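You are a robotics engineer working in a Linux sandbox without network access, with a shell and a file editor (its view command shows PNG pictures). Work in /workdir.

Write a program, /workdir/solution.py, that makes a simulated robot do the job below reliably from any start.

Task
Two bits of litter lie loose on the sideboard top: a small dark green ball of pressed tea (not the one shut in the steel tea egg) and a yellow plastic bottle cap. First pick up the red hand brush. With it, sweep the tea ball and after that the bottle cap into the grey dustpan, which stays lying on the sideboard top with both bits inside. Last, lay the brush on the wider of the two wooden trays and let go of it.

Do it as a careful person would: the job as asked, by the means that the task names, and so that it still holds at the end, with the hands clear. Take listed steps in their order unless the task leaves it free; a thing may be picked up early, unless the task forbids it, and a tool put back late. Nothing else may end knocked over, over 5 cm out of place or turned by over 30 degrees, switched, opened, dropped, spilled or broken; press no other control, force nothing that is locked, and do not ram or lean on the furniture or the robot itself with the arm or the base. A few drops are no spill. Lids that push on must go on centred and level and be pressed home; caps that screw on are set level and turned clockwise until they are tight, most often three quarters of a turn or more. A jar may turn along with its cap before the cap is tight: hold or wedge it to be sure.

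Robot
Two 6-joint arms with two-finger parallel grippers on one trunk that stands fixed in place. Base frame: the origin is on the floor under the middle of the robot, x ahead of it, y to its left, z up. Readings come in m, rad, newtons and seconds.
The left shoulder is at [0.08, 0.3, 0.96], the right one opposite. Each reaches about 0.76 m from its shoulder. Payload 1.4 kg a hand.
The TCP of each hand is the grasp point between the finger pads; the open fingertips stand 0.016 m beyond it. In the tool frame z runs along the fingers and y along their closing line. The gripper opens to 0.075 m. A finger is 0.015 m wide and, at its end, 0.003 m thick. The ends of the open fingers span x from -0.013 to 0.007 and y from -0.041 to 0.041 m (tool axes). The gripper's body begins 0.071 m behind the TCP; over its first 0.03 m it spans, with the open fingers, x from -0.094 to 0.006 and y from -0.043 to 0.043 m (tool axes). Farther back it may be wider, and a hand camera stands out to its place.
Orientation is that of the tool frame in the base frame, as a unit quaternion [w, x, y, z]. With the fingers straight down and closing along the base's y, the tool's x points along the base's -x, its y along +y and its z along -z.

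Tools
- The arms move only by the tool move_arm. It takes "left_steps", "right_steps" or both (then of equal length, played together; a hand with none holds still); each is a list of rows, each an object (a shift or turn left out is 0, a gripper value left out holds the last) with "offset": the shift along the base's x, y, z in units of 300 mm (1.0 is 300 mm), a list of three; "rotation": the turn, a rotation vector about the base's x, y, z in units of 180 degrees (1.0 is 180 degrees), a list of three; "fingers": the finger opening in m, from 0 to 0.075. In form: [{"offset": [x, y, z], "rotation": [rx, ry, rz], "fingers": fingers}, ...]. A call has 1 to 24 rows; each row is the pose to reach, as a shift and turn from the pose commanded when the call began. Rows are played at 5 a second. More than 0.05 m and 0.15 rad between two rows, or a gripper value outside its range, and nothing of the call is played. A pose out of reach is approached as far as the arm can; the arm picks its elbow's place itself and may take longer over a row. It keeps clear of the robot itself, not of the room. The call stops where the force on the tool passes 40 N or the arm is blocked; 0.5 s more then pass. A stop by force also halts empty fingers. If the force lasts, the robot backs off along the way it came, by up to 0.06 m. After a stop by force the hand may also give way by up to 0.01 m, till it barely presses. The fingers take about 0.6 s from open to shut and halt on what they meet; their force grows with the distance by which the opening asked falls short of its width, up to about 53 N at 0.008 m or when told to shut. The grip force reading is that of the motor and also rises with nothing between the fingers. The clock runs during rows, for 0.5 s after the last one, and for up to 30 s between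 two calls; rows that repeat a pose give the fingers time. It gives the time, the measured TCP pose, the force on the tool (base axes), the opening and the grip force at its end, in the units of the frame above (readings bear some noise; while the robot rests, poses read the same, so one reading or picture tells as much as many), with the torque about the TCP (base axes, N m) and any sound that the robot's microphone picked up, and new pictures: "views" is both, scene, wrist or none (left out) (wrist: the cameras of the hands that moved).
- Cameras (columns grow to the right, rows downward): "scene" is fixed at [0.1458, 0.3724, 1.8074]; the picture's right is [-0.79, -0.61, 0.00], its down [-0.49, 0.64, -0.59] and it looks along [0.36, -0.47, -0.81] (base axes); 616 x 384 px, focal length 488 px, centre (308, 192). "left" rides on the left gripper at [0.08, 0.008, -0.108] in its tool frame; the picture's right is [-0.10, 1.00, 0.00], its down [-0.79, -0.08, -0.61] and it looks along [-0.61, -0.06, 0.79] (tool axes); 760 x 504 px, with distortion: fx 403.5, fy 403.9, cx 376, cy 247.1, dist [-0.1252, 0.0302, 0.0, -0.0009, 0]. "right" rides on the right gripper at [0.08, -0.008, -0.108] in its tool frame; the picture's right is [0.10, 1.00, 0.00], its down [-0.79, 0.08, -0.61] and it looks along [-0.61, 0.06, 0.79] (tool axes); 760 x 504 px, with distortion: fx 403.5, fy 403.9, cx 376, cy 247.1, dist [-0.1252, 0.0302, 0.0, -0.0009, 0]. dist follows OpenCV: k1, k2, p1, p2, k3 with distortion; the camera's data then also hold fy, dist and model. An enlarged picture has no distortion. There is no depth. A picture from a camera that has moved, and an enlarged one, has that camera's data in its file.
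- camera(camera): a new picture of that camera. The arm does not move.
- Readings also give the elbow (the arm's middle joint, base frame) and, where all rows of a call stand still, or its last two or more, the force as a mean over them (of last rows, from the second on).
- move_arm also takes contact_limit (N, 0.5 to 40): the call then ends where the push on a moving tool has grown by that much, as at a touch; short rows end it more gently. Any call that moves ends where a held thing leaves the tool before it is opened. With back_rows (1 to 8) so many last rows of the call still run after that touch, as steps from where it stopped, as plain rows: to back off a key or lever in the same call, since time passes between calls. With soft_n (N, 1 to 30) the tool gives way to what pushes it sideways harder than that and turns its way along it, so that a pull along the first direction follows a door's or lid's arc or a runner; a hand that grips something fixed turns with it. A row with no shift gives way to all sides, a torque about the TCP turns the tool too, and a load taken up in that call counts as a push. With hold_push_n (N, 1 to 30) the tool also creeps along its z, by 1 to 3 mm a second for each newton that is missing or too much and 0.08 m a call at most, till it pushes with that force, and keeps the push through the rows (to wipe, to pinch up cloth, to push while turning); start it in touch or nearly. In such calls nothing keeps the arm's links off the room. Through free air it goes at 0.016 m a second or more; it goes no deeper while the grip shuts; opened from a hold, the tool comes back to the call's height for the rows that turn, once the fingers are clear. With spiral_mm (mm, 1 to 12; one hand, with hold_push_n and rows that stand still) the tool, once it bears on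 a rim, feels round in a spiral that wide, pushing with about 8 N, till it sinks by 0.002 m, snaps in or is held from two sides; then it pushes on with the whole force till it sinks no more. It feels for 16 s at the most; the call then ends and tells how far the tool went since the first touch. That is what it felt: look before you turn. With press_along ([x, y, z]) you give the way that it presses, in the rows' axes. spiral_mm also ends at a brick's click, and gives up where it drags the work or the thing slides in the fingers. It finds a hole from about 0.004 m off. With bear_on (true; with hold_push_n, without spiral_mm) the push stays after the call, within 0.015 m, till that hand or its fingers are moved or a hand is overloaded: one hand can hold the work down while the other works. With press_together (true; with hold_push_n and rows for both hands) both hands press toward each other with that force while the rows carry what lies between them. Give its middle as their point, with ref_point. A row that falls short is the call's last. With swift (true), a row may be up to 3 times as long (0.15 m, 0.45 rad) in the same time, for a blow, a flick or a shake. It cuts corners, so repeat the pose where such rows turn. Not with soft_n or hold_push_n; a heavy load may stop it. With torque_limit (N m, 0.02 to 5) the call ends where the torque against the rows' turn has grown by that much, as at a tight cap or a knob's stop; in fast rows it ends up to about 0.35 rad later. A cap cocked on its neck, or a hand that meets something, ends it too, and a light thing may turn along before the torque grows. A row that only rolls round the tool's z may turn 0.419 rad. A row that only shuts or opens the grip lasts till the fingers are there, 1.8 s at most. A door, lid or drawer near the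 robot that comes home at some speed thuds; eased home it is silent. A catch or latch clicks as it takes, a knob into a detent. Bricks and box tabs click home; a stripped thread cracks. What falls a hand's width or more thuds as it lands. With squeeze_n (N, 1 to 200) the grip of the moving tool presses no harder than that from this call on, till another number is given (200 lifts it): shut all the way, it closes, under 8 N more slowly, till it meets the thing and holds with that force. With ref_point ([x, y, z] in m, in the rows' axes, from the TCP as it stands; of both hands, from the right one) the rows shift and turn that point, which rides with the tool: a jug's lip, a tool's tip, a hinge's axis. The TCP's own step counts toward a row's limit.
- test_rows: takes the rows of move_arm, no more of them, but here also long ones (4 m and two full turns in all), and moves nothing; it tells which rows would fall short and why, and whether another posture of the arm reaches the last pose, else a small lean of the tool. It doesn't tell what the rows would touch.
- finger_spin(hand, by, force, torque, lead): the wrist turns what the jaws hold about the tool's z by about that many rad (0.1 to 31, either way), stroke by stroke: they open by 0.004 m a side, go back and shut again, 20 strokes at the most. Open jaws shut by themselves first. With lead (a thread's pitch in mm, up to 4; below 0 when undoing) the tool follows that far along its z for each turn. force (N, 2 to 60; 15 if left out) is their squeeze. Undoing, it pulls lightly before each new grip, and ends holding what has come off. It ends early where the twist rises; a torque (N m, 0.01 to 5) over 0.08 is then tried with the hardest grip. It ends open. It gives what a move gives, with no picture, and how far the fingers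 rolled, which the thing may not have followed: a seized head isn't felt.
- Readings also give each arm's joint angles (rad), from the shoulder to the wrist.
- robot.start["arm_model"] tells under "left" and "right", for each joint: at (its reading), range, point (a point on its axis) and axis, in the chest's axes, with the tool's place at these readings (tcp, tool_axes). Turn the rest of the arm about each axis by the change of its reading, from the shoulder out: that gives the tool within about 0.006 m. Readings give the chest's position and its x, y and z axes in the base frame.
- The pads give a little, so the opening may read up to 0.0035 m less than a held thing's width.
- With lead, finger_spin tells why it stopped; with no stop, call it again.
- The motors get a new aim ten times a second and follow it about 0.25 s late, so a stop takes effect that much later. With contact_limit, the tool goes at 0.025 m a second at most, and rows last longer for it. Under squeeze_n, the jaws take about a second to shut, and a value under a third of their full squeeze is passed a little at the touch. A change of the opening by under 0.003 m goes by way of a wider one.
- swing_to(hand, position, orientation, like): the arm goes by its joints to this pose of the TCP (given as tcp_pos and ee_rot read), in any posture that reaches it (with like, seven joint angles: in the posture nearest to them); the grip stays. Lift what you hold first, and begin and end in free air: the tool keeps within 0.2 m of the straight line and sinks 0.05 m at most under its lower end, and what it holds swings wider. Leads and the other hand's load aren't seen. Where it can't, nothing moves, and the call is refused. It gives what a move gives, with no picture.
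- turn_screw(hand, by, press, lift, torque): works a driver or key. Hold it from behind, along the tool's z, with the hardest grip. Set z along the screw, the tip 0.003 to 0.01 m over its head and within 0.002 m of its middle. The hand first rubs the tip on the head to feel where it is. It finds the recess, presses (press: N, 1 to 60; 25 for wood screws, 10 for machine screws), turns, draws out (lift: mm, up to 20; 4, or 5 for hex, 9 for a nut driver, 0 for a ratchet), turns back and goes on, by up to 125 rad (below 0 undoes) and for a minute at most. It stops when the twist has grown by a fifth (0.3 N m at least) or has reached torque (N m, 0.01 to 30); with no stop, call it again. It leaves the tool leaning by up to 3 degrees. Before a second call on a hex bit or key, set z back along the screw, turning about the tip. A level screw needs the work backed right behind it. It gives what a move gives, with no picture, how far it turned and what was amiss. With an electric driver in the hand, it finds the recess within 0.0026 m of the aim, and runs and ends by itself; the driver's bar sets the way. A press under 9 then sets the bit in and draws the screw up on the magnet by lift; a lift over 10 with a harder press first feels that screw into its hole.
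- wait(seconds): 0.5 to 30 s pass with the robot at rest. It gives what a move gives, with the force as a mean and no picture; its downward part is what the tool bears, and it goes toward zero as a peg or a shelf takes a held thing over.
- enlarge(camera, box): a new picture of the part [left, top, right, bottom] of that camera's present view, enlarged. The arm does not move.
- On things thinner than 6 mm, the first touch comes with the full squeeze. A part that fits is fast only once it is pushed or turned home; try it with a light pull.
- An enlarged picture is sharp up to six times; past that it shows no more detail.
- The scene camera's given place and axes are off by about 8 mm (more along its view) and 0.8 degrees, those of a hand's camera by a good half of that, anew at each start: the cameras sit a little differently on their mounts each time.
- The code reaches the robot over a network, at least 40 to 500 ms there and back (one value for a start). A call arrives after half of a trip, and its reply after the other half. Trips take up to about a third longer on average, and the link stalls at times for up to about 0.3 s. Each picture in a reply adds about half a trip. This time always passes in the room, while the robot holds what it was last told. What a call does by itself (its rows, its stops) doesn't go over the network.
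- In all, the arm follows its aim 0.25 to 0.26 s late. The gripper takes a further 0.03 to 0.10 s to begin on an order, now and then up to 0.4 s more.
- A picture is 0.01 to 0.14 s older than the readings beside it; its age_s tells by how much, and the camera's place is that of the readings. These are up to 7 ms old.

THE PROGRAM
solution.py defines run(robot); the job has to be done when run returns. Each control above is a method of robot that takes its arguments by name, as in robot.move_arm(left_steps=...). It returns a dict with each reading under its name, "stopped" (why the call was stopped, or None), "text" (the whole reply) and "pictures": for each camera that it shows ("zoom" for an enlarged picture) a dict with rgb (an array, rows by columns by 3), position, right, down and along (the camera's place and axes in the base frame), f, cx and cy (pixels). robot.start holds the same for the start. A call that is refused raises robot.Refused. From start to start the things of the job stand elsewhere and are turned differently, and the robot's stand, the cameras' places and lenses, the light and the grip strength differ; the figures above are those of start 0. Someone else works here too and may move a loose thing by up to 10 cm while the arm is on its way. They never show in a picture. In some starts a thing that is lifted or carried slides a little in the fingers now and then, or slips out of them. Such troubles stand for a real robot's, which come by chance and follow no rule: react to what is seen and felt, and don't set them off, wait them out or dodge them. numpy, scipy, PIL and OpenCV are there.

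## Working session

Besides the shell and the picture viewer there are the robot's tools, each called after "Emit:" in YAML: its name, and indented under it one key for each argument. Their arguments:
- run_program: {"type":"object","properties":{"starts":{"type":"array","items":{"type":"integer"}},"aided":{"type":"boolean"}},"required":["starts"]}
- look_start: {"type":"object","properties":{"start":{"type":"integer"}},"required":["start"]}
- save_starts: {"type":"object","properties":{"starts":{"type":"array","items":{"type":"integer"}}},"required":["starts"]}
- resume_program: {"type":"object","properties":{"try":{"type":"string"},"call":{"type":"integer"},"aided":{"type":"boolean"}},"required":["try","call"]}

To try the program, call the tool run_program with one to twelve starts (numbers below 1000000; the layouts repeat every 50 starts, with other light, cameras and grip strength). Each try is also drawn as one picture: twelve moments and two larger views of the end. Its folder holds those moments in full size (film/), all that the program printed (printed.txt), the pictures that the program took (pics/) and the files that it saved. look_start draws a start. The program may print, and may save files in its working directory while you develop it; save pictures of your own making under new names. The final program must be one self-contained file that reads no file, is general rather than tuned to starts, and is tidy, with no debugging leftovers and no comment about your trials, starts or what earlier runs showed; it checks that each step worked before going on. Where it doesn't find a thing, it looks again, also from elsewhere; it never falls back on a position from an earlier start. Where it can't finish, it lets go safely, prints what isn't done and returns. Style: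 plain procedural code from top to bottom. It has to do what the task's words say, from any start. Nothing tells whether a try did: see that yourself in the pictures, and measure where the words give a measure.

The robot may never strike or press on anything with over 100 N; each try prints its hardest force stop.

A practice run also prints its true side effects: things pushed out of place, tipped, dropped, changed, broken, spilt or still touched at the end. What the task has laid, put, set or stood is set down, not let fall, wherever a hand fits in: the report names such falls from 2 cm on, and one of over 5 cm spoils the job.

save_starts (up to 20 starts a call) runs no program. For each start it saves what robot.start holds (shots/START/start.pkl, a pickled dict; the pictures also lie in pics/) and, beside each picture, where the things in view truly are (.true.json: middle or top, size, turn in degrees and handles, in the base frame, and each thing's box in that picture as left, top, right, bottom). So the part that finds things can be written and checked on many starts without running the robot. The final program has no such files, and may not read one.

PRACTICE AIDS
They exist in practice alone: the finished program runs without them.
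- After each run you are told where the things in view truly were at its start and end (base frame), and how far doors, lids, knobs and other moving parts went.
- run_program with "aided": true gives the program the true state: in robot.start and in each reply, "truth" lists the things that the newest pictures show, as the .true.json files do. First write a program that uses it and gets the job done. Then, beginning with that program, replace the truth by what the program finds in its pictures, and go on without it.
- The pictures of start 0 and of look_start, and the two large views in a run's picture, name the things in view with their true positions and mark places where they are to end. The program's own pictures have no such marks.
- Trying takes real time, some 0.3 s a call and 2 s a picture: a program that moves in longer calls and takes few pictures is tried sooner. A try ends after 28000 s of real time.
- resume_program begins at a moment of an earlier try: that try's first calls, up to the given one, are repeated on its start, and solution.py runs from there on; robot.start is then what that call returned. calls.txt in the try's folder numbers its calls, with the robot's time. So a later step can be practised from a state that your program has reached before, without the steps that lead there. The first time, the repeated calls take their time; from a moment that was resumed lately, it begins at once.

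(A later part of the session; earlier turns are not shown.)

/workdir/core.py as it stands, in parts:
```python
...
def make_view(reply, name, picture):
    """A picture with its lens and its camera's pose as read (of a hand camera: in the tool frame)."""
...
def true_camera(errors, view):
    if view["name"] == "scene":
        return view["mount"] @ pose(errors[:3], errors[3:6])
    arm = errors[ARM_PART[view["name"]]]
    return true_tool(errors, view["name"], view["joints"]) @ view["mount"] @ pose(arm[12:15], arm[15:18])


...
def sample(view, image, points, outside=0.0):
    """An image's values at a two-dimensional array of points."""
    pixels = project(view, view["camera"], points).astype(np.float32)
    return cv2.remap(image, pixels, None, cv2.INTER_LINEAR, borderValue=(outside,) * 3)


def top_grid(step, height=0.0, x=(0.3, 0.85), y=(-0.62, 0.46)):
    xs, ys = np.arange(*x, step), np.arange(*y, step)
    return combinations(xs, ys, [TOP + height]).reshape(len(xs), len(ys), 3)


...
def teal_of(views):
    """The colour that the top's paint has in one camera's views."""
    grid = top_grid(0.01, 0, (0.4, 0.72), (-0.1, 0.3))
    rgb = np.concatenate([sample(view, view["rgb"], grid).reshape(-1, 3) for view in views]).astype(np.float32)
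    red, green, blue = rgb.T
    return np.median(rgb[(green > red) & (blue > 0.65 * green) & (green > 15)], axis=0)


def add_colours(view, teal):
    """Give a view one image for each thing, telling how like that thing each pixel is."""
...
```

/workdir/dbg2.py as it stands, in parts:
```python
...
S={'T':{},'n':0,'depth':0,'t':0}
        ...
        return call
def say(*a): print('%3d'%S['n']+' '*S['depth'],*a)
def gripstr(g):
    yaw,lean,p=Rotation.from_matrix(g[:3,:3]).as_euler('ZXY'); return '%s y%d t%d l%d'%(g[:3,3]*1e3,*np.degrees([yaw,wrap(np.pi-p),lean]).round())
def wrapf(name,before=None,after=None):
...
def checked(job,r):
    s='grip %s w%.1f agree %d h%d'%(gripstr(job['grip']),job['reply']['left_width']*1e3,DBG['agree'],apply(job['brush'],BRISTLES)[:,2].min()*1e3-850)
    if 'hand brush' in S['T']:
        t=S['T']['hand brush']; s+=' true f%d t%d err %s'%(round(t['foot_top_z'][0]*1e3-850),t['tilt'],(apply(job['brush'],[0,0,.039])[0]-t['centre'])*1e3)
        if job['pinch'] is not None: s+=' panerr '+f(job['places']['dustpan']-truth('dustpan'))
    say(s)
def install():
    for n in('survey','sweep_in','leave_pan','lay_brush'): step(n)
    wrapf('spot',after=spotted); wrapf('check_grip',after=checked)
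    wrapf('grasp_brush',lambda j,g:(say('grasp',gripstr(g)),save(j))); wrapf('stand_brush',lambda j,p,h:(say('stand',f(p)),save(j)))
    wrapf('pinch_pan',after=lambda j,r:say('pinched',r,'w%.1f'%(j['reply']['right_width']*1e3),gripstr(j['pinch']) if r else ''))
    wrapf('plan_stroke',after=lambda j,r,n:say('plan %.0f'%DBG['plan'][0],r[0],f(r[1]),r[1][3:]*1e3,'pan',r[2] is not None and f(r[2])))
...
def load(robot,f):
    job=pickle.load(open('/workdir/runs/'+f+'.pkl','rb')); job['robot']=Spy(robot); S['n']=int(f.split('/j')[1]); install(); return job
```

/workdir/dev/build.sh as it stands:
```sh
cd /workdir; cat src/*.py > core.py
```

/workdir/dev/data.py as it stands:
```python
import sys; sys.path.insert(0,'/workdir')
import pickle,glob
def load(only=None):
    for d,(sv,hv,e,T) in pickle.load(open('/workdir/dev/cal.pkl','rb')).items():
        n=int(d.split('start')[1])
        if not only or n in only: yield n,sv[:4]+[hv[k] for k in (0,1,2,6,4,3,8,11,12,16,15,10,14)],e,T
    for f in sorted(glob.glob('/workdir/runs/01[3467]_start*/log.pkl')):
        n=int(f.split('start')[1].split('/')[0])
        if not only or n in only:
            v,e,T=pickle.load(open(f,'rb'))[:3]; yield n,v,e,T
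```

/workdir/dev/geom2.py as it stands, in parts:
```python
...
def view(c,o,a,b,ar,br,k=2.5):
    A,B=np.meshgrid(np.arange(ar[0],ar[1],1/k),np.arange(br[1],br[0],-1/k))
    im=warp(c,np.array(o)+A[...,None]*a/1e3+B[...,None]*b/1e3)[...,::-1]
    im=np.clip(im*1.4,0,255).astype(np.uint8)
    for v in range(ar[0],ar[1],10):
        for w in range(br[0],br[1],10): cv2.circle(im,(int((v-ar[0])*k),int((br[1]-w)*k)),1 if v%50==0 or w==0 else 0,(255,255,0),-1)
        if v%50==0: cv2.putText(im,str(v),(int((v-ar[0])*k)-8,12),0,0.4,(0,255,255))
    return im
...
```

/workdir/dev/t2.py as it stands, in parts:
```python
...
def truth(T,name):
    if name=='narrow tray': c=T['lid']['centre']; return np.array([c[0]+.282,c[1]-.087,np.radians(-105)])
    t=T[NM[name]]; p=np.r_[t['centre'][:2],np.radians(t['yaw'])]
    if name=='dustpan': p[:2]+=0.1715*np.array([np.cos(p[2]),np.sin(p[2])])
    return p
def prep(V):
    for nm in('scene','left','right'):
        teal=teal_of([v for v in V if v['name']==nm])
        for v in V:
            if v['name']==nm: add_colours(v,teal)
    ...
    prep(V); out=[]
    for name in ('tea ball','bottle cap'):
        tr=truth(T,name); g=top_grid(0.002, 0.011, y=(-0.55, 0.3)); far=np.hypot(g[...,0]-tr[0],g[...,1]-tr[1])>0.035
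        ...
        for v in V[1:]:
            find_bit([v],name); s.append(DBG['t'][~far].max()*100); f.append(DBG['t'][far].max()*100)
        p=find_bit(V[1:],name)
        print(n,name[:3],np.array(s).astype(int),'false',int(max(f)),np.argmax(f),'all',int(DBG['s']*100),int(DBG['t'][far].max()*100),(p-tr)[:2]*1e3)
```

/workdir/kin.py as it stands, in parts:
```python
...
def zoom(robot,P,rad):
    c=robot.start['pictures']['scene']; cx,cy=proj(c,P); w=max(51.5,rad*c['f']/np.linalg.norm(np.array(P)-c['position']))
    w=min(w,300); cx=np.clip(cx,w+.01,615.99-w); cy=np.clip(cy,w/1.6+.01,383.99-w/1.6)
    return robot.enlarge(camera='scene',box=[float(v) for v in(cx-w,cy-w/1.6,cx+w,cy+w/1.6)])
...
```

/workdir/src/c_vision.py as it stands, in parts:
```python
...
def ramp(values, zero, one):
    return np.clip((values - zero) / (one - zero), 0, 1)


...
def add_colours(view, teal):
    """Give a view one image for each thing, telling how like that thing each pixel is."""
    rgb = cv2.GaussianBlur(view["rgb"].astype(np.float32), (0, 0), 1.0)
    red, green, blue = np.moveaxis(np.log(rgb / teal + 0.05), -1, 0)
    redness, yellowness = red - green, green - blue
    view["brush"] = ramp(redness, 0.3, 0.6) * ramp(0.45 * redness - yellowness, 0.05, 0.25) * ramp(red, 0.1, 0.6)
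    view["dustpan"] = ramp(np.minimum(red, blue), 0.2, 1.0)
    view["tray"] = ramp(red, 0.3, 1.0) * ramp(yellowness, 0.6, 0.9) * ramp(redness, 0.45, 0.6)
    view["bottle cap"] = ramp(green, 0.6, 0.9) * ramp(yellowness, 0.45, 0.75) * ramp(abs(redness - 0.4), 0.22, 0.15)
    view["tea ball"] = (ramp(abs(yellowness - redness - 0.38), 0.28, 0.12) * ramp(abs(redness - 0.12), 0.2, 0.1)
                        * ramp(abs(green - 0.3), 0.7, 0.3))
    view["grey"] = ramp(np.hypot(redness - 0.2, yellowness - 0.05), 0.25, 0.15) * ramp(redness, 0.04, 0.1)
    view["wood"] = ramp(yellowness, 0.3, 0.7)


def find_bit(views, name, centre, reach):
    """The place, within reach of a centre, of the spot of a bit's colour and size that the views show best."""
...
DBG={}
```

Emit:
run_program:
  starts: [8,133,0,102]
  aided: true

```text
start 8: the program ran to its end; ended at 241 s after 195 calls; force stops 0; side effects: dustpan is still touched; hand brush is still touched; picture: runs/025_start8/film.png
truly, at the start (base frame, m): hand brush middle [0.388, 0.14, 0.889], turned -85.0 degrees; pressed tea nugget middle [0.662, -0.006, 0.859], turned 129.0 degrees; dustpan middle [0.59, -0.258, 0.882], turned 90.0 degrees; lid middle [0.52, -0.02, 0.856], turned -90.0 degrees; wide wooden tray middle [0.593, 0.307, 0.859], turned 8.0 degrees; middle left sideboard drawer middle [0.537, -0.289, 0.715], slid to 0.0 (shut 0.0, open 0.32); far left sideboard drawer middle [0.537, 0.194, 0.715], slid to 0.0 (shut 0.0, open 0.32); narrow wooden tray middle [0.802, -0.107, 0.859], turned -105.0 degrees
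truly, at the end (base frame, m): hand brush middle [0.45, 0.184, 0.963], turned -74.0 degrees; pressed tea nugget middle [0.549, -0.189, 0.863], turned 130.0 degrees; dustpan middle [0.542, -0.251, 0.882], turned 84.0 degrees; lid middle [0.512, -0.075, 0.858], turned 105.0 degrees; wide wooden tray middle [0.593, 0.307, 0.859], turned 8.0 degrees; narrow wooden tray middle [0.802, -0.107, 0.859], turned -105.0 degrees; torn wrapper scrap middle [0.809, -0.045, 0.86], its own corners [[0.812, -0.057, 0.858], [0.793, -0.049, 0.858], [0.805, -0.042, 0.861], [0.822, -0.032, 0.858]], 100% lying open; empty tea wrapper middle [0.829, -0.081, 0.862], its own corners [[0.799, -0.069, 0.858], [0.806, -0.12, 0.862], [0.875, -0.102, 0.87], [0.859, -0.038, 0.861]], 100% lying open; glass middle [0.898, -0.324, 0.893], turned -90.0 degrees
truly, parts that move: middle left sideboard drawer slides from 0 (shut) to 320 (open) mm: 0 at the start, 0 to 0 on the way, 0 at the end; far left sideboard drawer slides from 0 (shut) to 320 (open) mm: 0 at the start, 0 to 0 on the way, 0 at the end
0
 50  dustpan (584 -85 90) s[11. 51. 27. 36. 37. 20. 32. 24. 27.  6. 29. 43. 33. 26. 31. 46.] err (-6 2 0) tilt0 f0
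 50  wide tray (590 307 9) s[37.  0.  3.  0. 11. 22. 22. 39.  0. 54. 26. 43.  0. 39.  0. 30.] err (-3 0 1) tilt0 f0
 50  tea ball (656 -6 0) s172.0 err (-6 0 0) tilt0 f0 pan [ 79. -72.]
 50  bottle cap (516 -20 0) s182.0 err (-4 0 0) tilt0 f0 pan [65. 68.]
 50  narrow tray (790 -107 73) s[11. 14. 12. 20. 23. 32. 35. 14. 11.  2. 32. 17.  9. 37. 26. 26.]
 53 brush (379 139 -85) s[63.  0.  0.] err (-9 -1 0) tilt0 f0
 53 grasp [-75.   0.  61.] y0 t37 l0
 59  brush (380 138 -85) s[84. 83.  0.] err (-8 -2 0) tilt0 f0
 66  grip [-74.   2.  58.] y0 t38 l6 w21.8 agree 243 h45 true f48 t0 err [-6. -1. -1.]
 66 SWEEP_IN tea ball
 69   dustpan (586 -85 90) s[49. 33.  0.] err (-4 1 0) tilt0 f0
 74   dustpan (586 -85 90) s[41. 25. 32.] err (-4 2 0) tilt0 f0
 78  pinched True w2.6 [-218.   60.   38.] y-90 t23 l0
 81  tea ball (656 -6 0) s115.0 err (-6 0 0) tilt0 f0 pan [ 79. -70.]
 81  bottle cap (516 -20 0) s118.0 err (-4 0 0) tilt0 f0 pan [65. 70.]
 81  plan 2 tea ball (656 -6 -20) [ 72. 200.] pan (598 -84 85)
 90  grip [-70.  -1.  58.] y-2 t40 l6 w21.8 agree 255 h37 true f41 t6 err [-7.  1. -4.] panerr (-2 3 -1)
 90  tea ball (656 -6 0) s91.0 err (-6 0 0) tilt0 f0 pan [ 80. -56.]
127 SWEEP_IN tea ball
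130  tea ball NOT SEEN s19.0 true (592 -194 133) tilt0 f4
130  bottle cap (512 -20 0) s58.0 err (-8 0 0) tilt0 f0 pan [57. 87.]
134  tea ball (586 -192 0) s111.0 err (-5 3 0) tilt0 f4 pan [-110.    1.]
134 SWEEP_IN bottle cap
137  tea ball (586 -192 0) s110.0 err (-5 3 0) tilt0 f4 pan [-110.    1.]
137  bottle cap (514 -20 0) s99.0 err (-6 0 0) tilt0 f0 pan [57. 85.]
137  plan 2 bottle cap (514 -20 -7) [ 38. 158.] pan (557 -76 84)
146  grip [-74.   1.  57.] y-1 t38 l6 w21.6 agree 230 h46 true f38 t7 err [-2. -1. -0.] panerr (-4 3 0)
146  bottle cap (514 -20 0) s109.0 err (-6 0 0) tilt0 f0 pan [52. 49.]
176 SWEEP_IN bottle cap
179  tea ball (544 -186 0) s112.0 err (-6 3 0) tilt0 f4 pan [-110.    1.]
179  bottle cap NOT SEEN s10.0 true (512 -76 105) tilt174 f0
183  bottle cap NOT SEEN s17.0 true (512 -76 105) tilt174 f0
187  bottle cap NOT SEEN s22.0 true (512 -75 105) tilt174 f0
191  bottle cap NOT SEEN s23.0 true (512 -75 105) tilt174 f0
195  bottle cap NOT SEEN s13.0 true (512 -75 105) tilt174 f0
Giving up, as cannot find the bottle cap. Not done: sweep the bottle cap in; leave the dustpan where it lay; lay the brush on the wide tray.
195 time 240 cpu 48

start 133: the program ran to its end; ended at 331 s after 264 calls; force stops 0; side effects: none; picture: runs/025_start133/film.png
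truly, at the start (base frame, m): hand brush middle [0.492, 0.211, 0.889], turned -83.0 degrees; pressed tea nugget middle [0.674, 0.005, 0.859], turned 12.0 degrees; dustpan middle [0.64, -0.258, 0.882], turned 90.0 degrees; lid middle [0.57, -0.02, 0.856], turned -90.0 degrees; wide wooden tray middle [0.716, 0.183, 0.859], turned -172.0 degrees; middle left sideboard drawer middle [0.587, -0.289, 0.715], slid to 0.0 (shut 0.0, open 0.32); far left sideboard drawer middle [0.587, 0.194, 0.715], slid to 0.0 (shut 0.0, open 0.32)
truly, at the end (base frame, m): hand brush middle [0.707, 0.173, 0.897], turned 6.0 degrees; pressed tea nugget middle [0.607, -0.199, 0.863], turned 19.0 degrees; dustpan middle [0.641, -0.26, 0.882], turned 90.0 degrees; lid middle [0.581, -0.188, 0.86], turned -102.0 degrees; wide wooden tray middle [0.716, 0.183, 0.859], turned -172.0 degrees; middle left sideboard drawer middle [0.587, -0.289, 0.715], slid to 0.0 (shut 0.0, open 0.32); narrow wooden tray middle [0.852, -0.107, 0.859], turned -105.0 degrees; far left sideboard drawer middle [0.587, 0.194, 0.715], slid to 0.0 (shut 0.0, open 0.32); glass middle [0.948, -0.324, 0.893], turned -90.0 degrees; empty tea wrapper middle [0.879, -0.081, 0.862], its own corners [[0.849, -0.069, 0.858], [0.856, -0.12, 0.862], [0.925, -0.102, 0.87], [0.909, -0.038, 0.861]], 100% lying open; torn wrapper scrap middle [0.859, -0.045, 0.86], its own corners [[0.862, -0.057, 0.858], [0.843, -0.049, 0.858], [0.855, -0.042, 0.861], [0.872, -0.032, 0.858]], 100% lying open; glass middle [0.938, -0.563, 0.893], turned -80.0 degrees
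truly, parts that move: middle left sideboard drawer slides from 0 (shut) to 320 (open) mm: 0 at the start, 0 to 0 on the way, 0 at the end; far left sideboard drawer slides from 0 (shut) to 320 (open) mm: 0 at the start, 0 to 0 on the way, 0 at the end
0 f0
 81  pinched True w2.8 [-218.   60.   38.] y-90 t23 l0
 84  tea ball (676 0 0) s111.0 err (2 -5 0) tilt0 f0 pan [ 94. -32.]
 84  bottle cap (574 -24 0) s115.0 err (4 -4 0) tilt0 f0 pan [70. 70.]
 84  plan 5 tea ball (676 0 -14) [36. 52.] pan False
 90  grip [-68.   0.  61.] y-1 t44 l2 w21.6 agree 295 h14 true f25 t5 err [ 1. -1. -5.] panerr (4 -5 0)
 90  tea ball (676 0 0) s109.0 err (2 -5 0) tilt0 f0 pan [ 94. -32.]
108 SWEEP_IN tea ball
111  tea ball (664 -54 0) s110.0 err (3 -5 0) tilt0 f0 pan [ 40. -20.]
111  bottle cap (574 -24 0) s117.0 err (4 -4 0) tilt0 f0 pan [70. 70.]
111  plan 2 tea ball (664 -54 -24) [ 42. 153.] pan (653 -95 81)
122  grip [-68.   1.  61.] y0 t45 l2 w21.6 agree 354 h42 true f41 t4 err [ 2. -2. -6.] panerr (5 -6 0)
122  tea ball (664 -52 0) s109.0 err (3 -3 0) tilt0 f0 pan [45. -0.]
153 SWEEP_IN tea ball
156  tea ball (606 -190 0) s102.0 err (6 0 0) tilt0 f4 pan [-101.   34.]
156  bottle cap (574 -24 0) s86.0 err (4 -4 0) tilt0 f0 pan [58. 93.]
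156 SWEEP_IN bottle cap
159  tea ball (602 -192 0) s106.0 err (2 -2 0) tilt0 f4 pan [-103.   38.]
159  bottle cap (572 -24 0) s71.0 err (2 -4 0) tilt0 f0 pan [58. 95.]
159  plan 2 bottle cap (572 -24 -6) [ 39. 156.] pan (617 -79 84)
171  grip [-72.   1.  59.] y0 t41 l2 w21.6 agree 239 h54 true f41 t5 err [ 6. -5.  2.] panerr (0 -2 1)
171  bottle cap (576 -24 0) s116.0 err (6 -4 0) tilt0 f0 pan [51. 49.]
201 SWEEP_IN bottle cap
204  tea ball (572 -184 0) s106.0 err (2 -2 0) tilt0 f4 pan [-109.   37.]
204  bottle cap (554 -92 0) s99.0 err (-1 -2 0) tilt10 f1 pan [-19.  64.]
204  plan 2 bottle cap (554 -92 -8) [26. 82.] pan (620 -80 84)
211  grip [-67.   0.  61.] y-1 t45 l2 w21.6 agree 303 h27 true f39 t3 err [-1. -1. -5.] panerr (3 -2 0)
211  bottle cap (556 -92 0) s99.0 err (1 -2 0) tilt10 f1 pan [-19.  62.]
232 SWEEP_IN bottle cap
235  tea ball (574 -186 0) s102.0 err (3 -2 0) tilt0 f4 pan [-110.   34.]
235  bottle cap (548 -172 0) s115.0 err (2 -1 0) tilt0 f4 pan [-99.  62.]
235 LEAVE_PAN
240 LEAVE_PAN
243  dustpan (646 -93 89) s[44. 13. 31.] err (5 -4 -1) tilt0 f0
243 LAY_BRUSH
250  wide tray (722 177 -173) s[80. 21. 11.] err (6 -6 -1) tilt0 f0
254  grip [-73.  -1.  58.] y0 t41 l-1 w21.6 agree 220 h45 true f36 t4 err [ 7. -3.  2.]
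254  wide tray (721 179 -172) s[49. 47.  8.] err (5 -4 0) tilt0 f0
254  stand (710 175 7)
261 LAY_BRUSH
264  brush (711 170 6) s[99.  1.  0.] err (4 -3 0) tilt0 f8
264  wide tray (722 178 7) s[71. 42.  9.] err (6 -5 179) tilt0 f0
Done.
264 time 330 cpu 65

start 0: the program ran to its end; ended at 302 s after 228 calls; force stops 0; side effects: dustpan is still touched; hand brush is still touched; picture: runs/025_start0/film.png
truly, at the start (base frame, m): hand brush middle [0.441, 0.07, 0.889], turned -91.0 degrees; pressed tea nugget middle [0.607, -0.108, 0.859], turned -28.0 degrees; dustpan middle [0.528, -0.342, 0.882], turned 85.0 degrees; lid middle [0.52, -0.12, 0.856], turned -90.0 degrees; wide wooden tray middle [0.617, 0.19, 0.859], turned -108.0 degrees; middle left sideboard drawer middle [0.537, -0.389, 0.715], slid to 0.0 (shut 0.0, open 0.32); far left sideboard drawer middle [0.537, 0.094, 0.715], slid to 0.0 (shut 0.0, open 0.32)
truly, at the end (base frame, m): hand brush middle [0.453, 0.19, 0.965], turned -74.0 degrees; pressed tea nugget middle [0.499, -0.248, 0.863], turned -18.0 degrees; dustpan middle [0.511, -0.315, 0.882], turned 73.0 degrees; lid middle [0.493, -0.168, 0.863], turned 3.0 degrees; wide wooden tray middle [0.617, 0.19, 0.859], turned -108.0 degrees; middle left sideboard drawer middle [0.537, -0.389, 0.715], slid to 0.0 (shut 0.0, open 0.32); far left sideboard drawer middle [0.537, 0.094, 0.715], slid to 0.0 (shut 0.0, open 0.32); narrow wooden tray middle [0.802, -0.207, 0.859], turned -105.0 degrees; torn wrapper scrap middle [0.809, -0.145, 0.86], its own corners [[0.812, -0.157, 0.858], [0.793, -0.149, 0.858], [0.805, -0.142, 0.861], [0.822, -0.132, 0.858]], 100% lying open; empty tea wrapper middle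 [0.829, -0.181, 0.862], its own corners [[0.799, -0.169, 0.858], [0.806, -0.22, 0.862], [0.875, -0.202, 0.87], [0.859, -0.138, 0.861]], 100% lying open
truly, parts that move: middle left sideboard drawer slides from 0 (shut) to 320 (open) mm: 0 at the start, 0 to 0 on the way, 0 at the end; far left sideboard drawer slides from 0 (shut) to 320 (open) mm: 0 at the start, 0 to 0 on the way, 0 at the end
) s[100.   0.   0.] err (-6 -6 0) tilt0 f0
 53 grasp [-75.   0.  61.] y0 t37 l0
 59  brush (435 64 -92) s[47. 91.  0.] err (-6 -6 -1) tilt0 f0
 66  grip [-76.  -1.  64.] y0 t37 l0 w21.8 agree 218 h42 true f43 t0 err [-6. -6. -0.]
 66 SWEEP_IN tea ball
 69   dustpan NOT SEEN s[ 0. 18.  0.] true (543 -171 85) tilt0 f0
 73   dustpan (522 -174 88) s[45. 23.  9.] err (-21 -3 3) tilt0 f0
 78   dustpan (528 -180 88) s[21. 30. 44.] err (-15 -9 3) tilt0 f0
 82  pinched True w2.6 [-218.   60.   38.] y-90 t23 l0
 85  tea ball (598 -116 0) s111.0 err (-9 -8 0) tilt0 f0 pan [ 67. -67.]
 85  bottle cap (512 -124 0) s114.0 err (-8 -4 0) tilt0 f0 pan [55. 18.]
 85  plan 8 bottle cap (512 -124 -14) [ 96. -94.] pan False
 92  grip [-75.   1.  66.] y2 t41 l0 w21.8 agree 263 h28 true f41 t0 err [-10.  -7.  -4.] panerr (-8 -5 1)
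 92  bottle cap (516 -124 0) s116.0 err (-4 -4 0) tilt0 f0 pan [55. 14.]
112 SWEEP_IN tea ball
115  tea ball (600 -114 0) s105.0 err (-7 -6 0) tilt0 f0 pan [ 69. -69.]
115  bottle cap (528 -90 0) s117.0 err (-5 -4 0) tilt0 f0 pan [90.  4.]
115  plan 5 tea ball (600 -114 -34) [ 25. 166.] pan (584 -167 67)
125  grip [-79.   0.  68.] y1 t40 l0 w21.8 agree 271 h42 true f42 t3 err [-4. -8. -8.] panerr (-5 -6 0)
125  tea ball (600 -114 0) s99.0 err (-7 -6 0) tilt0 f0 pan [56.  1.]
157 SWEEP_IN tea ball
160  tea ball NOT SEEN s28.0 true (515 -247 -22) tilt0 f4
160  bottle cap (524 -88 0) s91.0 err (-9 -2 0) tilt0 f0 pan [52. 81.]
164  tea ball (510 -252 0) s114.0 err (-5 -5 0) tilt0 f4 pan [-106.   33.]
164 SWEEP_IN bottle cap
167  tea ball (510 -252 0) s108.0 err (-5 -5 0) tilt0 f4 pan [-106.   33.]
167  bottle cap (528 -90 0) s118.0 err (-5 -4 0) tilt0 f0 pan [51. 77.]
167  plan 2 bottle cap (528 -90 -18) [ 37. 162.] pan (557 -154 73)
176  grip [-76.  -0.  63.] y0 t37 l0 w21.8 agree 245 h49 true f44 t3 err [-5. -5. -0.] panerr (-5 -4 0)
176  bottle cap (522 -96 0) s75.0 err (-11 -10 0) tilt0 f0 pan [46. 51.]
209 SWEEP_IN bottle cap
212  tea ball (500 -254 0) s104.0 err (0 -7 0) tilt0 f4 pan [-112.   26.]
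212  bottle cap NOT SEEN s23.0 true (493 -168 3) tilt170 f3
216  bottle cap NOT SEEN s27.0 true (493 -168 3) tilt170 f3
220  bottle cap NOT SEEN s26.0 true (493 -168 3) tilt170 f3
224  bottle cap NOT SEEN s20.0 true (493 -168 3) tilt170 f3
228  bottle cap NOT SEEN s24.0 true (493 -168 3) tilt170 f3
Giving up, as cannot find the bottle cap. Not done: sweep the bottle cap in; leave the dustpan where it lay; lay the brush on the wide tray.
228 time 301 cpu 56

start 102: the program ran to its end; ended at 292 s after 261 calls; force stops 0; side effects: dustpan is still touched; hand brush is still touched; picture: runs/025_start102/film.png
truly, at the start (base frame, m): hand brush middle [0.451, 0.312, 0.889], turned -104.0 degrees; pressed tea nugget middle [0.542, 0.061, 0.859], turned -96.0 degrees; dustpan middle [0.59, -0.258, 0.882], turned 90.0 degrees; lid middle [0.52, -0.02, 0.856], turned -90.0 degrees; wide wooden tray middle [0.702, 0.248, 0.859], turned -180.0 degrees; middle left sideboard drawer middle [0.537, -0.289, 0.715], slid to 0.0 (shut 0.0, open 0.32); narrow wooden tray middle [0.802, -0.107, 0.859], turned -105.0 degrees
truly, at the end (base frame, m): hand brush middle [0.446, 0.189, 0.956], turned -74.0 degrees; pressed tea nugget middle [0.566, -0.195, 0.863], turned -99.0 degrees; dustpan middle [0.564, -0.253, 0.882], turned 85.0 degrees; lid middle [0.595, -0.205, 0.86], turned 58.0 degrees; wide wooden tray middle [0.702, 0.248, 0.859], turned -180.0 degrees; far left sideboard drawer middle [0.537, 0.194, 0.715], slid to 0.0 (shut 0.0, open 0.32); narrow wooden tray middle [0.802, -0.107, 0.859], turned -105.0 degrees; torn wrapper scrap middle [0.809, -0.045, 0.86], its own corners [[0.812, -0.057, 0.858], [0.793, -0.049,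 0.858], [0.805, -0.042, 0.861], [0.822, -0.032, 0.858]], 100% lying open; empty tea wrapper middle [0.829, -0.081, 0.862], its own corners [[0.799, -0.069, 0.858], [0.806, -0.12, 0.862], [0.875, -0.102, 0.87], [0.859, -0.038, 0.861]], 100% lying open; glass middle [0.898, -0.324, 0.893], turned -90.0 degrees
truly, parts that move: middle left sideboard drawer slides from 0 (shut) to 320 (open) mm: 0 at the start, 0 to 0 on the way, 0 at the end; far left sideboard drawer slides from 0 (shut) to 320 (open) mm: 0 at the start, 0 to 0 on the way, 0 at the end
6.] y1 t0 l0 w21.8 agree 227 h40 true f41 t0 err [-2.  1. -0.]
 72 stand (443 292 -75)
 79 brush (441 290 -74) s[77. 82.  0.] err (-1 0 0) tilt0 f0
 79 grasp [-75.   0.  61.] y0 t37 l0
 84  brush (441 290 -74) s[76. 87.  0.] err (-1 0 0) tilt0 f0
 90  grip [-75.  -2.  60.] y1 t38 l0 w21.8 agree 221 h42 true f44 t1 err [-1. -0.  1.]
 90 SWEEP_IN tea ball
 93   dustpan (590 -83 90) s[48. 11.  0.] err (0 3 0) tilt0 f0
 98   dustpan (589 -84 90) s[38.  8. 33.] err (-1 3 0) tilt0 f0
102  pinched True w2.7 [-218.   60.   38.] y-90 t23 l0
105  tea ball (540 64 0) s97.0 err (-2 3 0) tilt0 f0 pan [148.  49.]
105  bottle cap (518 -18 0) s99.0 err (-2 2 0) tilt0 f0 pan [66. 71.]
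105  plan 11 bottle cap (518 -18 -72) [  25. -125.] pan False
110  grip [-74.  -1.  60.] y1 t38 l0 w21.8 agree 223 h41 true f43 t0 err [-0. -1.  0.] panerr (-1 3 0)
110  bottle cap (518 -20 0) s118.0 err (-2 0 0) tilt0 f0 pan [64. 71.]
138 SWEEP_IN tea ball
141  tea ball (540 62 0) s100.0 err (-2 1 0) tilt0 f0 pan [146.  49.]
141  bottle cap (640 20 0) s116.0 err (-2 0 0) tilt0 f0 pan [104. -51.]
141  plan 2 tea ball (540 62 1) [ 83. 226.] pan (547 -56 91)
151  grip [-79.  -1.  57.] y1 t44 l0 w21.8 agree 224 h25 true f18 t7 err [7. 3. 4.] panerr (-1 5 0)
151  tea ball (538 62 0) s92.0 err (-4 0 0) tilt0 f0 pan [117.   8.]
188 SWEEP_IN tea ball
191  tea ball NOT SEEN s5.0 true (548 -175 -93) tilt0 f4
191  bottle cap (636 18 0) s111.0 err (-6 -2 0) tilt0 f0 pan [ 71. -89.]
195  tea ball (556 -184 0) s94.0 err (8 -9 0) tilt0 f4 pan [-129.   -5.]
195 SWEEP_IN bottle cap
198  tea ball (544 -172 0) s98.0 err (-4 3 0) tilt0 f4 pan [-117.    7.]
198  bottle cap (636 18 0) s111.0 err (-6 -2 0) tilt0 f0 pan [ 71. -89.]
198  plan 2 bottle cap (636 18 -6) [ 88. 208.] pan (580 -77 85)
208  grip [-80.  -0.  56.] y0 t47 l0 w21.8 agree 193 h30 true f21 t6 err [7. 1. 5.] panerr (1 2 0)
208  bottle cap (640 18 0) s110.0 err (-2 -2 0) tilt0 f0 pan [100. -52.]
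242 SWEEP_IN bottle cap
245  tea ball (562 -192 0) s98.0 err (-4 3 0) tilt0 f4 pan [-116.    7.]
245  bottle cap NOT SEEN s0.0 true (595 -204 58) tilt180 f4
249  bottle cap NOT SEEN s15.0 true (595 -205 58) tilt180 f4
253  bottle cap NOT SEEN s24.0 true (595 -205 58) tilt180 f4
257  bottle cap NOT SEEN s18.0 true (595 -205 58) tilt180 f4
261  bottle cap NOT SEEN s12.0 true (595 -205 58) tilt180 f4
Giving up, as cannot find the bottle cap. Not done: sweep the bottle cap in; leave the dustpan where it lay; lay the brush on the wide tray.
261 time 292 cpu 60
```

```bash
cd /workdir; python3 - <<'E'
s=open('dbg2.py').read()
s=s.replace("def say(*a): print('%3d'%S['n']+' '*S['depth'],*a)","def say(*a):\n    with open('trace.txt','a') as o: print('%3d'%S['n']+' '*S['depth'],*a,file=o)")
s=s.replace("    s='grip %s w","    pickle.dump(([{k:v[k] for k in('name','rgb','mount','dist','lens','joints','camera') if k in v} for v in r],{k:v for k,v in job.items() if k not in('robot','scene')},S['before'],S['T']),open('g%d.pkl'%S['n'],'wb'))\n    s='grip %s w")
s=s.replace("wrapf('check_grip',after=checked)","wrapf('check_grip',lambda j:S.update(before=j['grip']),checked)")
open('dbg2.py','w').write(s)
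E
ls runs/025_start8/pics | tail -32 | tr '\n' ' '; cat dev/mont.py; tail -22 runs/025_start8/calls.txt | cut -c1-100
```

```text
170_right.json 170_right.png 204_zoom.json 204_zoom.png 205_left.json 205_left.png 206_right.json 206_right.png 208_zoom.json 208_zoom.png 209_left.json 209_left.png 210_right.json 210_right.png 212_zoom.json 212_zoom.png 213_left.json 213_left.png 214_right.json 214_right.png 217_zoom.json 217_zoom.png 218_left.json 218_left.png 219_right.json 219_right.png 221_zoom.json 221_zoom.png 222_left.json 222_left.png 223_right.json 223_right.png import sys,cv2,numpy as np
out,cols,w=sys.argv[1],int(sys.argv[2]),int(sys.argv[3])
ims=[]
for f in sys.argv[4:]:
    im=cv2.imread(f); im=cv2.resize(im,(w,int(w*0.64)),interpolation=cv2.INTER_AREA if im.shape[1]>w else cv2.INTER_CUBIC); cv2.putText(im,f.split('/')[-1][:-4],(3,16),0,0.55,(0,255,255),1); ims.append(im)
while len(ims)%cols: ims.append(ims[0]*0)
cv2.imwrite(out,np.vstack([np.hstack(ims[i:i+cols]) for i in range(0,len(ims),cols)]),[1,92])
174 223.2 s move_arm
175 224.2 s move_arm
176 225.7 s move_arm
177 225.8 s enlarge
178 226.0 s camera
179 226.2 s camera
180 228.7 s move_arm
181 228.9 s enlarge
182 229.1 s camera
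183 229.3 s camera
184 231.6 s move_arm
185 231.7 s enlarge
186 231.9 s camera
187 232.1 s camera
188 235.4 s move_arm
189 235.5 s enlarge
190 235.7 s camera
191 235.9 s camera
192 240.1 s move_arm
193 240.2 s enlarge
194 240.4 s camera
195 240.6 s camera
```

```bash
cd /workdir; P=runs/025_start8/pics; Q=$(ls runs/025_start102/pics/*.png | tail -15 | head -6); python3 dev/mont.py dev/a.jpg 3 520 $P/168*.png $P/169*.png $P/170*.png $P/204*.png $P/205*.png $P/206*.png $Q
```

```text
(no output)
```

View /workdir/dev/a.jpg

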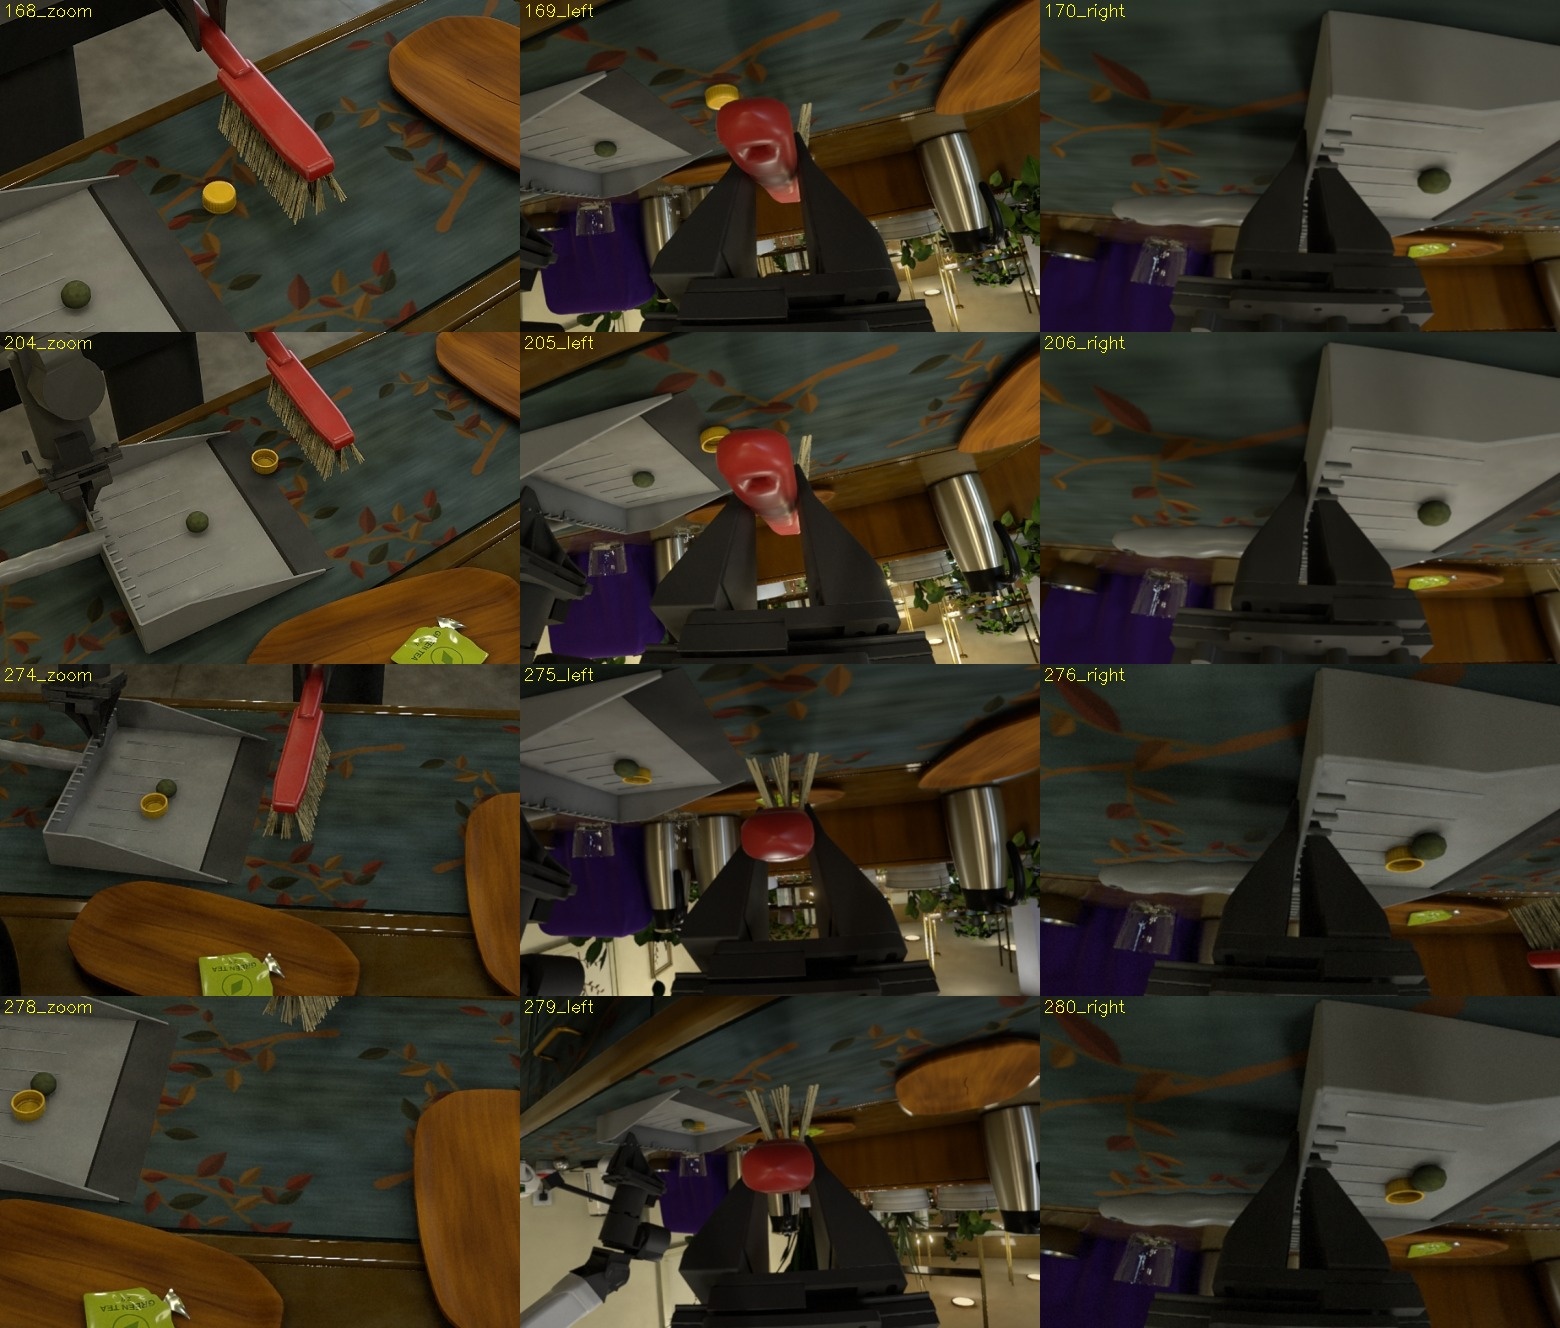

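```bash
cd /workdir; cat runs/025_start8/pics/205_left.json | head -c 700; echo; cat > dev/rv.py <<'E'
"""views of a run, rebuilt from its pics"""
import sys,json,glob,pickle; sys.path.insert(0,'/workdir')
from core import *
np.set_printoptions(suppress=True,precision=2,linewidth=200)
def lastjob(run): return pickle.load(open(max(glob.glob('/workdir/runs/%s/j*.pkl'%run),key=lambda f:int(f.split('/j')[1][:-4])),'rb'))
def scene_view(run,k,job):
    f=glob.glob('/workdir/runs/%s/pics/%03d_*.png'%(run,k))[0]; p=json.load(open(f[:-3]+'json')); p['rgb']=cv2.imread(f)[...,::-1].copy()
    v=make_view(None,'scene',p); v['camera']=true_camera(job['errors'],v); nm=f.split('_')[-1][:-4].replace('zoom','scene'); v['cam']=nm; add_colours(v,job['teal'][nm]); return v
E
cat > dev/t7.py <<'E'
from rv import *
for run,k,(u,v_),r in(('025_start8',168,(219,195),11),('025_start8',204,(264,128),9),('025_start8',205,(192,106),7),('025_start102',274,(154,141),9),('025_start102',276,(362,194),10)):
    job=lastjob(run); v=scene_view(run,k,job); H,W=v['rgb'].shape[:2]; u=u*W/520; v_=v_*H/332
    rgb=cv2.GaussianBlur(v['rgb'].astype(np.float32),(0,0),1); R,G,B=np.moveaxis(np.log(rgb/job['teal'][v['cam']]+.05),-1,0)
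    yy,xx=np.mgrid[:H,:W]; m=np.hypot(xx-u,yy-v_)<r*W/520
    q=lambda a:np.percentile(a[m],[5,25,50,75,95]); print(run,k,'g',q(G),'red',q(R-G),'yel',q(G-B))
    if k in(168,274):
        m=v['tray']>0.9; print('   wood','g',q(G),'red',q(R-G),'yel',q(G-B))
E
cd dev; python3 t7.py
```

```text
{"position": [0.2767, 0.0116, 1.0035], "right": [0.2125, 0.9592, 0.1869], "down": [0.2377, -0.2362, 0.9421], "along": [0.9478, -0.1558, -0.2782], "f": 403.5, "cx": 376.0, "cy": 247.1, "fy": 403.9, "dist": [-0.1252, 0.0302, 0.0, -0.0009, 0], "model": "radial", "age_s": 0.051}
025_start8 168 g [0.5  0.94 0.96 0.97 0.98] red [0.39 0.4  0.4  0.4  0.44] yel [1.13 1.46 1.58 1.63 2.2 ]
   wood g [0.3  0.32 0.33 0.35 0.4 ] red [0.6  0.61 0.62 0.63 0.63] yel [0.89 0.91 0.92 0.95 1.15]
025_start8 204 g [0.02 0.11 0.28 0.55 0.7 ] red [0.39 0.42 0.47 0.52 0.55] yel [1.   1.33 1.62 2.   2.5 ]
025_start8 205 g [-0.13  0.21  0.49  0.57  0.83] red [0.36 0.39 0.41 0.45 0.53] yel [0.82 1.44 2.03 2.25 2.38]
025_start102 274 g [0.15 0.28 0.45 0.65 0.8 ] red [0.41 0.43 0.45 0.51 0.54] yel [1.29 1.63 1.87 2.23 2.66]
   wood g [0.26 0.3  0.34 0.38 0.41] red [0.62 0.63 0.64 0.66 0.68] yel [0.89 0.97 1.15 1.32 1.47]
025_start102 276 g [-0.39 -0.06  0.19  0.26  0.64] red [0.41 0.45 0.47 0.51 0.63] yel [1.08 1.6  1.75 2.02 2.56]
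```

```bash
cd /workdir; python3 - <<'E'
s=open('src/c_vision.py').read()
s=s.replace('''    view["bottle cap"] = ramp(green, 0.6, 0.9) * ramp(yellowness, 0.45, 0.75) * ramp(abs(redness - 0.4), 0.22, 0.15)
''','''    lit, shaded = ramp(green, 0.6, 0.9) * ramp(yellowness, 0.45, 0.75), ramp(yellowness + green - 2 * redness, 0.4, 0.8)
    view["bottle cap"] = np.maximum(lit, shaded * ramp(green, -0.3, 0)) * ramp(abs(redness - 0.4), 0.2, 0.14)
''')
open('src/c_vision.py','w').write(s)
s=open('dev/t2.py').read()
s=s.replace("find_bit([v],name)","find_bit([v],name,np.zeros(2),9)").replace("find_bit(V[1:],name)","find_bit(V[1:],name,np.zeros(2),9)").replace("for name in ('tea ball','bottle cap')","for name in sys.argv[1:]")
open('dev/t2.py','w').write(s)
E
sh dev/build.sh; cd dev; python3 t2.py 'bottle cap'; cat > t7.py <<'E'
from rv import *
for run in('025_start8','025_start0','025_start102'):
    job=lastjob(run)
    for f in sorted(glob.glob('/workdir/runs/%s/pics/*zoom.png'%run))[-5::2]:
        v=scene_view(run,int(f.split('/')[-1][:3]),job); print(run,find_bit([v],'bottle cap',np.zeros(2),9),DBG['s'])
E
python3 t7.py
```

```text
56 bot [99 99 99 85 85 99 45 99 99 99 99 99 99 99 99 88] false 58 15 all 185 70 [-6.  2.]
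4 bot [99 99 99  0 99 99 99 99 99 99 95 99 99 99 99 95] false 55 15 all 193 61 [-6. -8.]
18 bot [99 99 99  0 66 99 99 99 99 99 99 99 99 99 99 95] false 57 11 all 190 62 [-14.  -2.]
51 bot [99 99 99 58 73 99  0 99 99 99 99 99 99 99 99 94] false 58 4 all 186 62 [-8. -4.]
122 bot [99 99 99  0 99 99  0 99 99 99 99 99 99 99 99 92] false 56 6 all 191 60 [-8.  0.]
126 bot [99 99 99 98 99 99 99 92 99 98 97 97 96 93 96 84] false 73 3 all 185 73 [-6. -2.]
102 bot [99 99 99  0 55 95 99 99 99 99 99 99 99 99 99 96] false 57 11 all 189 64 [-2.  2.]
108 bot [99 99 99  0 99 96 99 99 99 99 99 99 99 98 99 96] false 52 15 all 194 56 [-4.  2.]
114 bot [99 99 99  0 59 99 99 99 99 99 95 99 99 99 99 91] false 69 15 all 186 72 [ 4. 10.]
117 bot [99 99 99 68 99 99 99 99 99 99 98 99 87 13 99 88] false 86 11 all 182 107 [0. 0.]
121 bot [99 99 99  0 99 96 99 99 99 99 99 99 94 99 99 91] false 59 11 all 192 66 [4. 4.]
129 bot [99  0 99  0 99 86 99 99 99 99 99 99 99 99 99 94] false 53 11 all 187 61 [-4. -4.]
133 bot [99 99 99 42 23 99 99 99 97 99 99 99 99 99 99 94] false 82 13 all 189 99 [ 2. -2.]
134 bot [99 99 99 32 86 98 99 99 99 99 99 99 98 99 99 92] false 51 11 all 189 63 [-2. -2.]
135 bot [99 99 99 99 99 99 99 99 99 99 99 98 99 51 99 84] false 86 15 all 190 112 [6. 0.]
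025_start8 [ 0.51 -0.08  0.  ] 0.9282868
025_start8 [ 0.51 -0.08  0.  ] 0.9294619
025_start8 [ 0.51 -0.08  0.  ] 0.92396957
025_start0 None 0.15195405
025_start0 [ 0.49 -0.17  0.  ] 0.9984561
025_start0 [ 0.49 -0.17  0.  ] 0.99915665
025_start102 [ 0.6 -0.2  0. ] 0.99583876
025_start102 [ 0.6 -0.2  0. ] 0.9952097
025_start102 [ 0.59 -0.2   0.  ] 0.9983356
```

```bash
cd /workdir/dev; cat > t8.py <<'E'
from t2 import *
ims=[]
for n,V,e,T in load([56,126,117,133,135,114,102]):
    prep(V); name='bottle cap'; tr=truth(T,name); g=top_grid(0.002, 0.011, y=(-0.55, 0.3)); far=np.hypot(g[...,0]-tr[0],g[...,1]-tr[1])>0.035
    R=[]
    for v in V[1:]:
        find_bit([v],name,np.zeros(2),9); t=DBG['t']*far; b=np.unravel_index(t.argmax(),t.shape); R.append((t.max(),g[b],v))
    for s,p,v in sorted(R,key=lambda r:-r[0])[:3]:
        G=top_grid(.0007,.011,(p[0]-.05,p[0]+.05),(p[1]-.05,p[1]+.05)); im=sample(v,v['rgb'],G)[:140,:140,::-1].copy()
        teal=teal_of([w for w in V if w['name']==v['name']]); c=np.log(im[66:75,66:75,::-1].mean((0,1))/teal+.05)
        cv2.putText(im,'%d %d'%(n,s*100),(2,12),0,.45,(255,255,255)); cv2.putText(im,'g%.1f r%.2f y%.1f'%(c[1],c[0]-c[1],c[1]-c[2]),(2,135),0,.42,(255,255,255)); ims.append(im)
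cv2.imwrite('a.png',np.hstack([np.vstack(ims[i:i+3]) for i in range(0,len(ims),3)]))
E
python3 t8.py
```

```text
(no output)
```

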